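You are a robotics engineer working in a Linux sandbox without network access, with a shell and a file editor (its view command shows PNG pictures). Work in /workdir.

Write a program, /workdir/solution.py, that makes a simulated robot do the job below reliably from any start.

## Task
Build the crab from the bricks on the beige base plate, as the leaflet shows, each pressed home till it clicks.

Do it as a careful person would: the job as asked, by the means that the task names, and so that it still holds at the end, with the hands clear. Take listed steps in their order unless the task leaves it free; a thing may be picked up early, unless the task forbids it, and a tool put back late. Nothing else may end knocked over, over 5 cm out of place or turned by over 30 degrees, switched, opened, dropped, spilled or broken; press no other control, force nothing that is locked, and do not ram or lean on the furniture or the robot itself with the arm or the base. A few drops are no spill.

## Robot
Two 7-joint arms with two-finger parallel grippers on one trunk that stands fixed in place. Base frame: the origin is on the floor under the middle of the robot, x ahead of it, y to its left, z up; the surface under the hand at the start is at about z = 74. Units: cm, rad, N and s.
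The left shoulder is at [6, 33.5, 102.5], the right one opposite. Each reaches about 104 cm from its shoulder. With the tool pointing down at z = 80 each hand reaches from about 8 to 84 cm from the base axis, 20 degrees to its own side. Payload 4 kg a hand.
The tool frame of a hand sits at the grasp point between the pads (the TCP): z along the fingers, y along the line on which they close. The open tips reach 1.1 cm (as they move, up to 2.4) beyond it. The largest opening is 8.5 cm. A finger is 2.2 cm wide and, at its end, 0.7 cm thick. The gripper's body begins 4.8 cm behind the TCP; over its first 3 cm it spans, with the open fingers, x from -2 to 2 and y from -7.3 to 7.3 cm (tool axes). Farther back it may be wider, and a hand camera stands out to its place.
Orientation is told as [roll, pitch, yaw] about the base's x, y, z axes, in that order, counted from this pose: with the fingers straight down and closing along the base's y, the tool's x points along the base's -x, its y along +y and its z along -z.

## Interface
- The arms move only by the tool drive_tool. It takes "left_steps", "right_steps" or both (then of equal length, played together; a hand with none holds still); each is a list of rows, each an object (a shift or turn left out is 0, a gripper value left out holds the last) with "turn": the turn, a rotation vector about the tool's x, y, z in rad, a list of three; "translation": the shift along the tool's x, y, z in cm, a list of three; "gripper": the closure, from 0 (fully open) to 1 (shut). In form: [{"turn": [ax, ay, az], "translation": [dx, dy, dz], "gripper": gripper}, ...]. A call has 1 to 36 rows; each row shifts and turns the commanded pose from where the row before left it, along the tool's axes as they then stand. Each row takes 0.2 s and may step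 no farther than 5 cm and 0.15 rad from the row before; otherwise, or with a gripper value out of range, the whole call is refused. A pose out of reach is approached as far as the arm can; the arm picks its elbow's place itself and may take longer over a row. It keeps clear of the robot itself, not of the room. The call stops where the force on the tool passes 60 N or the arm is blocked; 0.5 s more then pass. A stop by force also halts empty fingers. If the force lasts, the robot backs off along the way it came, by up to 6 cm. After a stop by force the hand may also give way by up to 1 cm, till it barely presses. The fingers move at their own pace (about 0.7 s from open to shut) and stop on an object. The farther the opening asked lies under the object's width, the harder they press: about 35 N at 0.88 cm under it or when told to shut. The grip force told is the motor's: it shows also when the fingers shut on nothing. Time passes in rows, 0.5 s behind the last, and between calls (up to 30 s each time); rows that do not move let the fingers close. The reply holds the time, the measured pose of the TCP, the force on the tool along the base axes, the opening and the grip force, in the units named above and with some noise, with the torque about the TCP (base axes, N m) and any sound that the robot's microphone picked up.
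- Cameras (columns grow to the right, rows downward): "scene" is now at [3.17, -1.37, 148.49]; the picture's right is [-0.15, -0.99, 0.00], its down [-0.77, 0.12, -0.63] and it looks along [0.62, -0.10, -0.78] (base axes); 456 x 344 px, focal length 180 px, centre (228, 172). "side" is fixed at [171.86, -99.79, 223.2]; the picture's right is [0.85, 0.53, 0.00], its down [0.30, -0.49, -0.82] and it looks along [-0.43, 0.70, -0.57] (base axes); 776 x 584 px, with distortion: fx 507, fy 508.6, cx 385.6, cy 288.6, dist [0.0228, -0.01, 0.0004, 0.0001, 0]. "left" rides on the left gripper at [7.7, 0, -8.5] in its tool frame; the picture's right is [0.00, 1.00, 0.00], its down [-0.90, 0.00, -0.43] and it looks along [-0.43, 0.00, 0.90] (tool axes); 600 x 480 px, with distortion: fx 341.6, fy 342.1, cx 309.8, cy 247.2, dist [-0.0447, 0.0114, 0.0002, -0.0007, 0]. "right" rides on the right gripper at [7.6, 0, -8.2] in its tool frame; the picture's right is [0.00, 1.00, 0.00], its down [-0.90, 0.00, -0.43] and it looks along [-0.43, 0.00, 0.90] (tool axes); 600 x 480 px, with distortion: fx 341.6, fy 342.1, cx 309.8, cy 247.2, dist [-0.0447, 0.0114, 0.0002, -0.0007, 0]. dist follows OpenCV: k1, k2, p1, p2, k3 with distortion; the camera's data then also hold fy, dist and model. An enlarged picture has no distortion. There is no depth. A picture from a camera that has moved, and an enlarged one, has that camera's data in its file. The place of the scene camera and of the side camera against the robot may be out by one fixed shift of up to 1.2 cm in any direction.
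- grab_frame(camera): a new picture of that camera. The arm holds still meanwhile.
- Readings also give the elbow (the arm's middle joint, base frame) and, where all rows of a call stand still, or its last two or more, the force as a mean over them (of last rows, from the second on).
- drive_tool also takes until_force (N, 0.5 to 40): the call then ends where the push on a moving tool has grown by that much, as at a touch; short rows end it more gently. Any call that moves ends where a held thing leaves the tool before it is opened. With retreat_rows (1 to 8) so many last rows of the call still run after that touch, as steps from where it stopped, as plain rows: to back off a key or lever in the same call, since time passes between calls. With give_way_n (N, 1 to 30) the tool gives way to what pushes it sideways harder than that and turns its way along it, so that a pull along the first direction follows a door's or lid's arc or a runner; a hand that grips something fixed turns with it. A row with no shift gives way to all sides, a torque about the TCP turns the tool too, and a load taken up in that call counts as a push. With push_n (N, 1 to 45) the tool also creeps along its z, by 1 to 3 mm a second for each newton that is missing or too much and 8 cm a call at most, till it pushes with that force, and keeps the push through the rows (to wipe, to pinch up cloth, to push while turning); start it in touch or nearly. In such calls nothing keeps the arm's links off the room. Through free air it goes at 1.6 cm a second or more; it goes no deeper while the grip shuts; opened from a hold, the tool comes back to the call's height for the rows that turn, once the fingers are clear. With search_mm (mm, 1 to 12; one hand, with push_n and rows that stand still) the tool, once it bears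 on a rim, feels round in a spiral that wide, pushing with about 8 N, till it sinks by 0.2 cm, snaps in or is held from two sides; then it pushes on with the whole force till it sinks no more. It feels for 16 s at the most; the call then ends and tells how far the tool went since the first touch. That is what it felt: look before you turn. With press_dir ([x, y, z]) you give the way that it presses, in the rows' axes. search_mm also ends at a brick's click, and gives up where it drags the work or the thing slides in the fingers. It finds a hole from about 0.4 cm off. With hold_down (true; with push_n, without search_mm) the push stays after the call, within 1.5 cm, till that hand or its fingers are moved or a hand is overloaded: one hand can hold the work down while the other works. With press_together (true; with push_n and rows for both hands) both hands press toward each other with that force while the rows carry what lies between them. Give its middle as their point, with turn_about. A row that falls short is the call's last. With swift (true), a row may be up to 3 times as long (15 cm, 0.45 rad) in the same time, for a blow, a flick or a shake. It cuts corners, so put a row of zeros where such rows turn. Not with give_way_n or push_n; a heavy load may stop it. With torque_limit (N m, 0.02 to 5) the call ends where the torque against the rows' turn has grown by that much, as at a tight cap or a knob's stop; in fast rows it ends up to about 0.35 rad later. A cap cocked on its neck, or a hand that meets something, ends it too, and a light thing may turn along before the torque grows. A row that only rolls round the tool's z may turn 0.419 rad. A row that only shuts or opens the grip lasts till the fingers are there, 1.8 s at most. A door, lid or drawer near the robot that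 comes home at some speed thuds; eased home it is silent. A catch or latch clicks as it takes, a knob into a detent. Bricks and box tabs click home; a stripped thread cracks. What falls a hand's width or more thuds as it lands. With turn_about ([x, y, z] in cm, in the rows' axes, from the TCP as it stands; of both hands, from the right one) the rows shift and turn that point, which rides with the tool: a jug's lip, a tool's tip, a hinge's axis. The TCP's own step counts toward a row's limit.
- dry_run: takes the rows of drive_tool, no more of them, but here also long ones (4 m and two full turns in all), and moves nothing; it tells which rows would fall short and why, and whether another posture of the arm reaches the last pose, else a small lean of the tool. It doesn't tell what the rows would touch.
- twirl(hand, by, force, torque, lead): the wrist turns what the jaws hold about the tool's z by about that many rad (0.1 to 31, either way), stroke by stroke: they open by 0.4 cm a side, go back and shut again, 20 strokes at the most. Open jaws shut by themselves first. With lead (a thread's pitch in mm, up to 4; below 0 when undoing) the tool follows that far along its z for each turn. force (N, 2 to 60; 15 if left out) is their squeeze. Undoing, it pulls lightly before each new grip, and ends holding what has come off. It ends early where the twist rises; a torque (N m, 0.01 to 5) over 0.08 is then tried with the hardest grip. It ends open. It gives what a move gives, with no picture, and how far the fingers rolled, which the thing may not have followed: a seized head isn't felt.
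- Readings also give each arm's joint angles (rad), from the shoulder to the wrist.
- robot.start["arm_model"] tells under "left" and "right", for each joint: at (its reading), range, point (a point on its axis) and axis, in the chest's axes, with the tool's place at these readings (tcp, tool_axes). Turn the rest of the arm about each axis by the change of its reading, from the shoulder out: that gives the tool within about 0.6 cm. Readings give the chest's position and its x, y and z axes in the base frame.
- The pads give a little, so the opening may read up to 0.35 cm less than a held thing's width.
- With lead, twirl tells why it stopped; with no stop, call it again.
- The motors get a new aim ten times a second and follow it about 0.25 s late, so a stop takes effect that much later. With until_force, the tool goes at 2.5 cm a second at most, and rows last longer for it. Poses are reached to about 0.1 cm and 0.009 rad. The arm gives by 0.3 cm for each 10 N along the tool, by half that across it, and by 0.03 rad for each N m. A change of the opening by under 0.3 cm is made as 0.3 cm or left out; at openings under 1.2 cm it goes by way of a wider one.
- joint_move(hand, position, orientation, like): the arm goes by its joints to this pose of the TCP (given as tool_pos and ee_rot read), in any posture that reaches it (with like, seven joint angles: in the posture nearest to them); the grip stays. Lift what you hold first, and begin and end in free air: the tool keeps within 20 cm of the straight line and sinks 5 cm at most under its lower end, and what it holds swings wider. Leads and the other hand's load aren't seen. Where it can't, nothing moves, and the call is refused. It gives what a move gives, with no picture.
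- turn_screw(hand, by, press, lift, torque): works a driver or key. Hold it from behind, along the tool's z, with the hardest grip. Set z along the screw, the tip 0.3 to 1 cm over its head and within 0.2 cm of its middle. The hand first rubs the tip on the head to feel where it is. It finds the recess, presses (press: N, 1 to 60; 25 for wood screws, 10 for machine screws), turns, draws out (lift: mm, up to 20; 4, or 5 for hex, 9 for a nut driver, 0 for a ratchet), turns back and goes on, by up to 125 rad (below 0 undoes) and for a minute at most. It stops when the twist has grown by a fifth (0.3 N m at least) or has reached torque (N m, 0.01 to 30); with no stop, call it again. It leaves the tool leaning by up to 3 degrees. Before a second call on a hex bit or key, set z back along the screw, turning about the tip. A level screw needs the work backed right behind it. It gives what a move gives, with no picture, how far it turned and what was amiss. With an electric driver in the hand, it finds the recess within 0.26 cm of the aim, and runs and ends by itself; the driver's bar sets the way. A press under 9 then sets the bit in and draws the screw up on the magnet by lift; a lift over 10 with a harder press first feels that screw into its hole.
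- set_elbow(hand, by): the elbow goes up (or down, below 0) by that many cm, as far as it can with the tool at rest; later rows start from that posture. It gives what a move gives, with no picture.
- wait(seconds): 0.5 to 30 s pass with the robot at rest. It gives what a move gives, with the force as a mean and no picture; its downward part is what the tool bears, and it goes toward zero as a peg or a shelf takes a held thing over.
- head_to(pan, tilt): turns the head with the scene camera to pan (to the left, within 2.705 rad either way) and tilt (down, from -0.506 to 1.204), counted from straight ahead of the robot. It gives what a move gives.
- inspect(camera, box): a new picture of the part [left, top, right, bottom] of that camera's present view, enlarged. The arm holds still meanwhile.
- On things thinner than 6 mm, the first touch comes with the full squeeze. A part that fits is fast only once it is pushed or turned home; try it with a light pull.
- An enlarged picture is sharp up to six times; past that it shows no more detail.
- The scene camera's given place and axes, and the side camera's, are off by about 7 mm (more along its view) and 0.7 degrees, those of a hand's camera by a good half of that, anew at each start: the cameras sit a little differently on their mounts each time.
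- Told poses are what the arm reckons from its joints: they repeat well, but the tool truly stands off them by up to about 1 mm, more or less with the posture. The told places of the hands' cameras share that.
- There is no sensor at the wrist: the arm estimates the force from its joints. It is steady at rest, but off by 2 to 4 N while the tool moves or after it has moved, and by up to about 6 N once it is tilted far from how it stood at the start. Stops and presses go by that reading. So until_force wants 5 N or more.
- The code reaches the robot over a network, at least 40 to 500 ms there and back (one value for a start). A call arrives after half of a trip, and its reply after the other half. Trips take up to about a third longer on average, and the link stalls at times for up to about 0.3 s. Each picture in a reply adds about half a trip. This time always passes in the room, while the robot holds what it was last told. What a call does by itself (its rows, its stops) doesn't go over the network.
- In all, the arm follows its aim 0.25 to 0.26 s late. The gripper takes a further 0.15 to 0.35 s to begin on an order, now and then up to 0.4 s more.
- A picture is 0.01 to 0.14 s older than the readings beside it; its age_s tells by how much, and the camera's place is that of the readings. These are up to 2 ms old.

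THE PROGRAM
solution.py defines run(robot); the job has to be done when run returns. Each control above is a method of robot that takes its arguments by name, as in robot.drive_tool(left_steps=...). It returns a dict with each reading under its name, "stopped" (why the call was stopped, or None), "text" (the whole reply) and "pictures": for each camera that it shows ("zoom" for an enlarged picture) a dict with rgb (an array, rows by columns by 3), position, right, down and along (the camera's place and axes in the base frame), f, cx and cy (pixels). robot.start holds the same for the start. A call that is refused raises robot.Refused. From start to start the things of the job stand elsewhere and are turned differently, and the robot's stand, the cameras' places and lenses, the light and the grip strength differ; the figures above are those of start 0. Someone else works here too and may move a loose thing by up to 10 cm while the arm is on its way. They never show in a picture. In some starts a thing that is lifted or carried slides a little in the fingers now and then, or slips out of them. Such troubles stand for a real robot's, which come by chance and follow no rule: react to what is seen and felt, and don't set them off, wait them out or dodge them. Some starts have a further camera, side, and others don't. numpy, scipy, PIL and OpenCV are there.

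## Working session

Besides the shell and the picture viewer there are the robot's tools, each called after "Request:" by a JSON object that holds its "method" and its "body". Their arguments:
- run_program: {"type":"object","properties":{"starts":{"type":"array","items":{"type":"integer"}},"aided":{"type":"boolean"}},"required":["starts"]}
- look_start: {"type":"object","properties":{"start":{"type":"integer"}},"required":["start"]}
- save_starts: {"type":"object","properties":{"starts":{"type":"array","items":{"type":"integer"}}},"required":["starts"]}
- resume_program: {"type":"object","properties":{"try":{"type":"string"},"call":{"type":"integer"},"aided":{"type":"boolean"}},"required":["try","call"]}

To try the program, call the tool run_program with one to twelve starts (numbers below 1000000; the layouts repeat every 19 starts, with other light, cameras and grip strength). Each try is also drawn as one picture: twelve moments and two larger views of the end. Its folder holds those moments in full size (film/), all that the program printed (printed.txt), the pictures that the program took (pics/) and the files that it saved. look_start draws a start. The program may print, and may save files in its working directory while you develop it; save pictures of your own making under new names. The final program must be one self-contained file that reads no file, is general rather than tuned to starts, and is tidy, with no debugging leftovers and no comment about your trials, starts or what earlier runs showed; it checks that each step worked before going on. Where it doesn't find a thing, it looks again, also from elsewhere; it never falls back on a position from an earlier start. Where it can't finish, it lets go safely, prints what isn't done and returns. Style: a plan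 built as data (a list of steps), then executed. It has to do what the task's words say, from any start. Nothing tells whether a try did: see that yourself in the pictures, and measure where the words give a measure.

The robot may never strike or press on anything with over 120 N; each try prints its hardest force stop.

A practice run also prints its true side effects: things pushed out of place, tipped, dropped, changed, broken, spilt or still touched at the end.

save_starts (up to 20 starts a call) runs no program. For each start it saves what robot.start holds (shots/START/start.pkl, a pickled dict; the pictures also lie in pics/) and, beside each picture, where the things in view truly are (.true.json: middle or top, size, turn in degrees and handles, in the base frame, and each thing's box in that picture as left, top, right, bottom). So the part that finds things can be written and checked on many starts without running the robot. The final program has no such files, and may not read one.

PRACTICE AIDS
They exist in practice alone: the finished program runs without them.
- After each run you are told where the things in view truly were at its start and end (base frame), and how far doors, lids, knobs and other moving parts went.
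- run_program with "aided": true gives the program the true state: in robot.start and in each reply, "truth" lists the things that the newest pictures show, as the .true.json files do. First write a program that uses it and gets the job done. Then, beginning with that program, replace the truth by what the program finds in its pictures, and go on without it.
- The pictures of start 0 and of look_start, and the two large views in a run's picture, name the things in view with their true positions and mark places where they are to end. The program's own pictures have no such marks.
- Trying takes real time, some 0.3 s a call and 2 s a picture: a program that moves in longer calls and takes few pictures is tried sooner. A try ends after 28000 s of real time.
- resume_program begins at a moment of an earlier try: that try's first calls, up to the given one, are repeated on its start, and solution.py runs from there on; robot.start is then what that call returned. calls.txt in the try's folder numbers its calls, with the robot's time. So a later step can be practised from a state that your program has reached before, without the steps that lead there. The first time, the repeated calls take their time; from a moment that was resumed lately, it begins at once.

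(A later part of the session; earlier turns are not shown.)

Request:
{"method": "run_program", "body": {"starts": [306,310,118,119,120,121], "aided": true}}

```text
start 306: the program ran to its end; ended at 1294 s after 589 calls; force stops 0; side effects: none; picture: runs/041_start306/film.png
truly, at the start (base frame, cm): beige base plate middle [75.0, -11.2, 74.5], turned -116.0 degrees; white two-by-four brick middle [70.9, 29.6, 75.2], turned 103.0 degrees; white two-by-four brick middle [71.0, 7.5, 75.2], turned -76.0 degrees; red two-by-three sloped brick middle [53.7, -48.9, 75.2], turned -64.0 degrees; red two-by-three sloped brick middle [78.1, 21.8, 75.2], turned -104.0 degrees; red two-by-three sloped brick middle [79.7, -28.8, 75.2], turned 85.0 degrees; red two-by-three sloped brick middle [61.1, -44.4, 75.2], turned -91.0 degrees; orange two-by-four brick middle [81.9, 9.4, 75.2], turned -76.0 degrees; orange two-by-four brick middle [55.2, 5.1, 75.2], turned 70.0 degrees; orange two-by-two sloped brick middle [59.7, -36.2, 75.2], turned 47.0 degrees; orange two-by-two sloped brick middle [71.4, 16.0, 75.2], turned -68.0 degrees; red two-by-six brick middle [72.0, -31.9, 75.2], turned -85.0 degrees; red two-by-six brick middle [66.2, -33.0, 75.2], turned -94.0 degrees; red two-by-six brick middle [64.7, 9.4, 75.2], turned -82.0 degrees; red two-by-four brick middle [91.0, 17.8, 75.2], turned 86.0 degrees; red two-by-four sloped brick middle [64.7, 25.1, 75.2], turned 6.0 degrees
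truly, at the end (base frame, cm): beige base plate middle [61.1, -11.8, 74.5], turned -121.0 degrees; white two-by-four brick middle [66.6, -15.1, 75.8], turned 59.0 degrees; white two-by-four brick middle [61.1, -11.8, 75.8], turned -121.0 degrees; red two-by-three sloped brick middle [64.0, -7.0, 75.8], turned 59.0 degrees; red two-by-three sloped brick middle [58.2, -16.6, 75.8], turned -121.0 degrees; red two-by-three sloped brick middle [63.7, -19.9, 75.8], turned -121.0 degrees; red two-by-three sloped brick middle [69.5, -10.3, 75.8], turned 59.0 degrees; orange two-by-four brick middle [54.6, -13.4, 75.8], turned -31.0 degrees; orange two-by-four brick middle [59.5, -5.2, 75.8], turned -31.0 degrees; orange two-by-two sloped brick middle [58.2, -4.3, 77.7], turned 149.0 degrees; orange two-by-two sloped brick middle [53.2, -12.6, 77.7], turned 149.0 degrees; red two-by-six brick middle [65.5, -10.7, 77.7], turned -31.0 degrees; red two-by-six brick middle [63.9, -13.4, 77.7], turned -31.0 degrees; red two-by-six brick middle [64.7, 9.4, 75.2], turned -82.0 degrees; red two-by-four brick middle [91.0, 17.8, 75.2], turned 86.0 degrees; red two-by-four sloped brick middle [64.7, 25.1, 75.2], turned 6.0 degrees
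trying again, as the orange 2x4 brick slipped out of the fingers
trying again, as the red 2x6 brick did not go home
trying again, as the fingers met something beside the red 2x6 brick
trying again, as the fingers met something beside the red 2x6 brick
trying again, as the fingers met something beside the red 2x6 brick
trying again, as the fingers met something beside the red 2x6 brick
trying again, as the fingers met something beside the red 2x6 brick
trying again, as the fingers met something beside the red 2x6 brick
trying again, as the fingers met something beside the red 2x6 brick
trying again, as the fingers met something beside the red 2x6 brick
trying again, as the fingers met something beside the red 2x6 brick
trying again, as the fingers met something beside the red 2x6 brick
trying again, as the fingers met something beside the red 2x6 brick
giving up, as the same step failed 12 times
not done: the red 2x6 brick of step 8
not done: the red 2x6 brick of step 8
not done: the red 2x4 brick of step 9
not done: the red 2x4 sloped brick of step 10
not done: the red 2x4 sloped brick of step 10
not done: the white 2x2 brick of step 11
not done: the white 2x2 brick of step 11
not done: the black round brick of step 12
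not done: the black round brick of step 12
not done: 1 of the bricks in place did not click home

start 310: the program ran to its end; ended at 1780 s after 774 calls; force stops 0; side effects: none; picture: runs/041_start310/film.png
truly, at the start (base frame, cm): beige base plate middle [65.8, -11.0, 74.5], turned -88.0 degrees; white two-by-four brick middle [71.2, 27.8, 75.2], turned 85.0 degrees; white two-by-four brick middle [71.7, 11.1, 75.2], turned -91.0 degrees; red two-by-three sloped brick middle [58.9, -38.6, 75.2], turned -101.0 degrees; red two-by-three sloped brick middle [78.0, 18.7, 75.2], turned -94.0 degrees; red two-by-three sloped brick middle [78.4, -26.3, 75.2], turned 104.0 degrees; red two-by-three sloped brick middle [65.2, -38.9, 75.2], turned -76.0 degrees; orange two-by-four brick middle [84.6, 10.0, 75.2], turned -57.0 degrees; orange two-by-four brick middle [57.3, 6.2, 75.2], turned 61.0 degrees; orange two-by-two sloped brick middle [59.6, -28.0, 75.2], turned 64.0 degrees; orange two-by-two sloped brick middle [71.1, 19.7, 75.2], turned -98.0 degrees; red two-by-six brick middle [72.0, -31.1, 75.2], turned -91.0 degrees; red two-by-six brick middle [66.5, -28.0, 75.2], turned -94.0 degrees; red two-by-six brick middle [64.9, 14.6, 75.2], turned -75.0 degrees; red two-by-four brick middle [86.7, 20.2, 75.2], turned 107.0 degrees; red two-by-four sloped brick middle [63.8, 29.2, 75.2], turned 4.0 degrees
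truly, at the end (base frame, cm): beige base plate middle [57.1, -7.3, 74.5], turned -88.0 degrees; white two-by-four brick middle [63.5, -7.1, 75.8], turned 92.0 degrees; white two-by-four brick middle [57.1, -7.3, 75.8], turned -88.0 degrees; red two-by-three sloped brick middle [63.3, -1.5, 75.8], turned 92.0 degrees; red two-by-three sloped brick middle [57.2, -12.9, 75.8], turned -88.0 degrees; red two-by-three sloped brick middle [63.6, -12.7, 75.8], turned -88.0 degrees; red two-by-three sloped brick middle [56.9, -1.7, 75.8], turned 92.0 degrees; orange two-by-four brick middle [52.4, -12.2, 75.8], turned 2.0 degrees; orange two-by-four brick middle [52.1, -2.6, 75.8], turned 2.0 degrees; orange two-by-two sloped brick middle [50.5, -2.7, 77.7], turned -178.0 degrees; orange two-by-two sloped brick middle [50.8, -12.3, 77.7], turned -178.0 degrees; red two-by-six brick middle [60.2, -4.0, 77.7], turned -178.0 degrees; red two-by-six brick middle [60.3, -7.2, 77.7], turned 2.0 degrees; red two-by-six brick middle [60.4, -10.4, 77.7], turned 2.0 degrees; red two-by-four brick middle [61.9, -7.1, 79.6], turned -178.0 degrees; red two-by-four sloped brick middle [62.0, -10.3, 79.7], turned -88.0 degrees
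trying again, as the orange 2x4 brick slipped out of the fingers
trying again, as the red 2x6 brick slipped out of the fingers
trying again, as the red 2x4 brick slipped out of the fingers

start 118: the program ran to its end; ended at 1292 s after 703 calls; force stops 0; side effects: none; picture: runs/041_start118/film.png
truly, at the start (base frame, cm): beige base plate middle [68.2, -11.6, 74.5], turned -117.0 degrees; white two-by-four brick middle [72.6, 25.7, 75.2], turned 81.0 degrees; white two-by-four brick middle [65.2, 7.1, 75.2], turned -103.0 degrees; red two-by-three sloped brick middle [61.2, -50.8, 75.2], turned -86.0 degrees; red two-by-three sloped brick middle [85.8, 9.6, 75.2], turned -115.0 degrees; red two-by-three sloped brick middle [78.0, -29.9, 75.2], turned 100.0 degrees; red two-by-three sloped brick middle [64.7, -43.0, 75.2], turned -93.0 degrees; orange two-by-four brick middle [78.6, 8.2, 75.2], turned -68.0 degrees; orange two-by-four brick middle [52.8, 1.7, 75.2], turned 94.0 degrees; orange two-by-two sloped brick middle [56.2, -29.8, 75.2], turned 104.0 degrees; orange two-by-two sloped brick middle [76.3, 17.2, 75.2], turned -70.0 degrees; red two-by-six brick middle [72.2, -32.7, 75.2], turned -92.0 degrees; red two-by-six brick middle [64.4, -33.5, 75.2], turned -80.0 degrees; red two-by-six brick middle [64.7, 17.0, 75.2], turned -90.0 degrees; red two-by-four brick middle [91.5, 24.0, 75.2], turned 93.0 degrees; red two-by-four sloped brick middle [64.7, 29.3, 75.2], turned -26.0 degrees
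truly, at the end (base frame, cm): beige base plate middle [59.6, -11.7, 74.5], turned -111.0 degrees; white two-by-four brick middle [65.6, -14.0, 75.8], turned 69.0 degrees; white two-by-four brick middle [59.6, -11.7, 75.8], turned -111.0 degrees; red two-by-three sloped brick middle [61.6, -6.5, 75.8], turned 69.0 degrees; red two-by-three sloped brick middle [57.6, -17.0, 75.8], turned -111.0 degrees; red two-by-three sloped brick middle [63.6, -19.2, 75.8], turned -111.0 degrees; red two-by-three sloped brick middle [67.6, -8.8, 75.8], turned 69.0 degrees; orange two-by-four brick middle [53.5, -14.5, 75.8], turned -21.0 degrees; orange two-by-four brick middle [56.9, -5.5, 75.8], turned 159.0 degrees; orange two-by-two sloped brick middle [55.4, -5.0, 77.7], turned 159.0 degrees; orange two-by-two sloped brick middle [52.0, -13.9, 77.7], turned 159.0 degrees; red two-by-six brick middle [63.8, -9.9, 77.7], turned -21.0 degrees; red two-by-six brick middle [62.6, -12.9, 77.7], turned -21.0 degrees; red two-by-six brick middle [61.5, -15.9, 77.7], turned 159.0 degrees; red two-by-four brick middle [64.1, -13.4, 79.6], turned 159.0 degrees; red two-by-four sloped brick middle [63.0, -16.4, 79.7], turned -111.0 degrees
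trying again, as the fingers missed the white 2x4 brick
trying again, as the red 2x3 sloped brick slipped out of the fingers

start 119: the program ran to its end; ended at 1530 s after 690 calls; force stops 0; side effects: none; picture: runs/041_start119/film.png
truly, at the start (base frame, cm): beige base plate middle [72.7, -10.3, 74.5], turned -121.0 degrees; white two-by-four brick middle [84.8, 14.6, 75.2], turned 94.0 degrees; white two-by-four brick middle [71.9, 11.6, 75.2], turned -96.0 degrees; red two-by-three sloped brick middle [54.7, -48.3, 75.2], turned -120.0 degrees; red two-by-three sloped brick middle [79.2, 17.6, 75.2], turned -86.0 degrees; red two-by-three sloped brick middle [79.5, -33.0, 75.2], turned 104.0 degrees; red two-by-three sloped brick middle [61.3, -42.5, 75.2], turned -94.0 degrees; orange two-by-four brick middle [77.7, 7.4, 75.2], turned -79.0 degrees; orange two-by-four brick middle [56.6, 9.2, 75.2], turned 85.0 degrees; orange two-by-two sloped brick middle [54.2, -23.4, 75.2], turned 75.0 degrees; orange two-by-two sloped brick middle [62.9, 22.3, 75.2], turned -91.0 degrees; red two-by-six brick middle [70.2, -33.1, 75.2], turned -91.0 degrees; red two-by-six brick middle [64.4, -30.0, 75.2], turned -100.0 degrees; red two-by-six brick middle [65.1, 12.4, 75.2], turned -72.0 degrees; red two-by-four brick middle [80.5, 26.9, 75.2], turned 79.0 degrees; red two-by-four sloped brick middle [64.5, 31.2, 75.2], turned -37.0 degrees
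truly, at the end (base frame, cm): beige base plate middle [60.3, -9.5, 74.5], turned -117.0 degrees; white two-by-four brick middle [60.3, -9.5, 75.8], turned 63.0 degrees; white two-by-four brick middle [66.0, -12.4, 75.8], turned -117.0 degrees; red two-by-three sloped brick middle [62.9, -4.5, 75.8], turned 63.0 degrees; red two-by-three sloped brick middle [57.8, -14.5, 75.8], turned -117.0 degrees; red two-by-three sloped brick middle [63.5, -17.4, 75.8], turned -117.0 degrees; red two-by-three sloped brick middle [68.6, -7.5, 75.8], turned 63.0 degrees; orange two-by-four brick middle [53.9, -11.6, 75.8], turned 153.0 degrees; orange two-by-four brick middle [58.2, -3.1, 75.8], turned 153.0 degrees; orange two-by-two sloped brick middle [56.8, -2.4, 77.7], turned 153.0 degrees; orange two-by-two sloped brick middle [52.5, -10.9, 77.7], turned 153.0 degrees; red two-by-six brick middle [64.6, -8.1, 77.7], turned -27.0 degrees; red two-by-six brick middle [63.2, -11.0, 77.7], turned -27.0 degrees; red two-by-six brick middle [61.7, -13.8, 77.7], turned -27.0 degrees; red two-by-four brick middle [64.6, -11.7, 79.7], turned -27.0 degrees; red two-by-four sloped brick middle [63.2, -14.6, 79.6], turned -117.0 degrees

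start 120: the program ran to its end; ended at 1534 s after 702 calls; force stops 0; side effects: none; picture: runs/041_start120/film.png
truly, at the start (base frame, cm): beige base plate middle [65.8, -11.0, 74.5], turned -88.0 degrees; white two-by-four brick middle [71.3, 27.8, 75.2], turned 85.0 degrees; white two-by-four brick middle [71.7, 11.1, 75.2], turned -91.0 degrees; red two-by-three sloped brick middle [58.9, -38.6, 75.2], turned -101.0 degrees; red two-by-three sloped brick middle [78.0, 18.6, 75.2], turned -94.0 degrees; red two-by-three sloped brick middle [78.4, -26.4, 75.2], turned 104.0 degrees; red two-by-three sloped brick middle [65.2, -39.0, 75.2], turned -76.0 degrees; orange two-by-four brick middle [84.6, 9.9, 75.2], turned -57.0 degrees; orange two-by-four brick middle [57.3, 6.2, 75.2], turned 61.0 degrees; orange two-by-two sloped brick middle [59.6, -28.1, 75.2], turned 64.0 degrees; orange two-by-two sloped brick middle [71.1, 19.6, 75.2], turned -98.0 degrees; red two-by-six brick middle [71.9, -31.1, 75.2], turned -91.0 degrees; red two-by-six brick middle [66.5, -28.0, 75.2], turned -94.0 degrees; red two-by-six brick middle [64.9, 14.6, 75.2], turned -75.0 degrees; red two-by-four brick middle [86.7, 20.1, 75.2], turned 107.0 degrees; red two-by-four sloped brick middle [63.8, 29.2, 75.2], turned 4.0 degrees
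truly, at the end (base frame, cm): beige base plate middle [58.0, -7.7, 74.5], turned -81.0 degrees; white two-by-four brick middle [64.3, -6.8, 75.8], turned 99.0 degrees; white two-by-four brick middle [58.0, -7.7, 75.8], turned -81.0 degrees; red two-by-three sloped brick middle [63.5, -1.2, 75.8], turned 99.0 degrees; red two-by-three sloped brick middle [58.8, -13.3, 75.8], turned -81.0 degrees; red two-by-three sloped brick middle [65.2, -12.3, 75.8], turned -81.0 degrees; red two-by-three sloped brick middle [57.1, -2.2, 75.8], turned 99.0 degrees; orange two-by-four brick middle [54.0, -13.2, 75.8], turned 9.0 degrees; orange two-by-four brick middle [52.5, -3.7, 75.8], turned 9.0 degrees; orange two-by-two sloped brick middle [50.9, -4.0, 77.7], turned -171.0 degrees; orange two-by-two sloped brick middle [52.4, -13.5, 77.7], turned -171.0 degrees; red two-by-six brick middle [61.1, -7.3, 77.7], turned 9.0 degrees; red two-by-six brick middle [60.7, -4.1, 77.7], turned 9.0 degrees; red two-by-six brick middle [61.6, -10.4, 77.7], turned -171.0 degrees; red two-by-four brick middle [62.7, -7.0, 79.6], turned -171.0 degrees; red two-by-four sloped brick middle [63.2, -10.2, 79.7], turned -81.0 degrees
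trying again, as the red 2x6 brick slipped out of the fingers

start 121: the program ran to its end; ended at 1571 s after 802 calls; force stops 0; side effects: none; picture: runs/041_start121/film.png
truly, at the start (base frame, cm): beige base plate middle [73.1, -12.7, 74.5], turned -80.0 degrees; white two-by-four brick middle [72.4, 27.2, 75.2], turned 79.0 degrees; white two-by-four brick middle [72.1, 8.2, 75.2], turned -93.0 degrees; red two-by-three sloped brick middle [66.0, -50.9, 75.2], turned -72.0 degrees; red two-by-three sloped brick middle [78.0, 15.3, 75.2], turned -63.0 degrees; red two-by-three sloped brick middle [82.4, -30.7, 75.2], turned 101.0 degrees; red two-by-three sloped brick middle [60.2, -42.3, 75.2], turned -117.0 degrees; orange two-by-four brick middle [81.0, 4.7, 75.2], turned -92.0 degrees; orange two-by-four brick middle [53.3, 4.8, 75.2], turned 60.0 degrees; orange two-by-two sloped brick middle [57.9, -33.7, 75.2], turned 71.0 degrees; orange two-by-two sloped brick middle [65.3, 22.7, 75.2], turned -127.0 degrees; red two-by-six brick middle [71.8, -32.9, 75.2], turned -80.0 degrees; red two-by-six brick middle [65.5, -30.7, 75.2], turned -94.0 degrees; red two-by-six brick middle [65.7, 8.5, 75.2], turned -76.0 degrees; red two-by-four brick middle [85.6, 19.1, 75.2], turned 103.0 degrees; red two-by-four sloped brick middle [65.8, 30.1, 75.2], turned 8.0 degrees
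truly, at the end (base frame, cm): beige base plate middle [58.0, -11.6, 74.5], turned -70.0 degrees; white two-by-four brick middle [64.1, -9.4, 75.8], turned -70.0 degrees; white two-by-four brick middle [58.0, -11.6, 75.8], turned -70.0 degrees; red two-by-three sloped brick middle [56.1, -6.3, 75.8], turned 110.0 degrees; red two-by-three sloped brick middle [66.0, -14.6, 75.8], turned -70.0 degrees; red two-by-three sloped brick middle [60.0, -16.8, 75.8], turned -70.0 degrees; red two-by-three sloped brick middle [62.1, -4.1, 75.8], turned 110.0 degrees; orange two-by-four brick middle [55.2, -17.7, 75.8], turned -160.0 degrees; orange two-by-four brick middle [51.9, -8.7, 75.8], turned 20.0 degrees; orange two-by-two sloped brick middle [53.7, -18.3, 77.7], turned -160.0 degrees; orange two-by-two sloped brick middle [50.4, -9.3, 77.7], turned -160.0 degrees; red two-by-six brick middle [59.9, -7.5, 77.7], turned 20.0 degrees; red two-by-six brick middle [61.0, -10.5, 77.7], turned -160.0 degrees; red two-by-six brick middle [62.1, -13.5, 77.7], turned -160.0 degrees; red two-by-four brick middle [62.5, -9.9, 79.7], turned -160.0 degrees; red two-by-four sloped brick middle [63.6, -12.9, 79.7], turned -70.0 degrees
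trying again, as the white 2x4 brick is not where it was seen
trying again, as the white 2x4 brick is not where it was seen
trying again, as the fingers met something beside the red 2x3 sloped brick
trying again, as the red 2x3 sloped brick is not where it was seen
trying again, as the white 2x2 brick is not where it was seen
trying again, as one white 2x2 brick is missing
trying again, as the white 2x2 brick is not where it was seen
not done: 1 of the bricks in place did not click home
```

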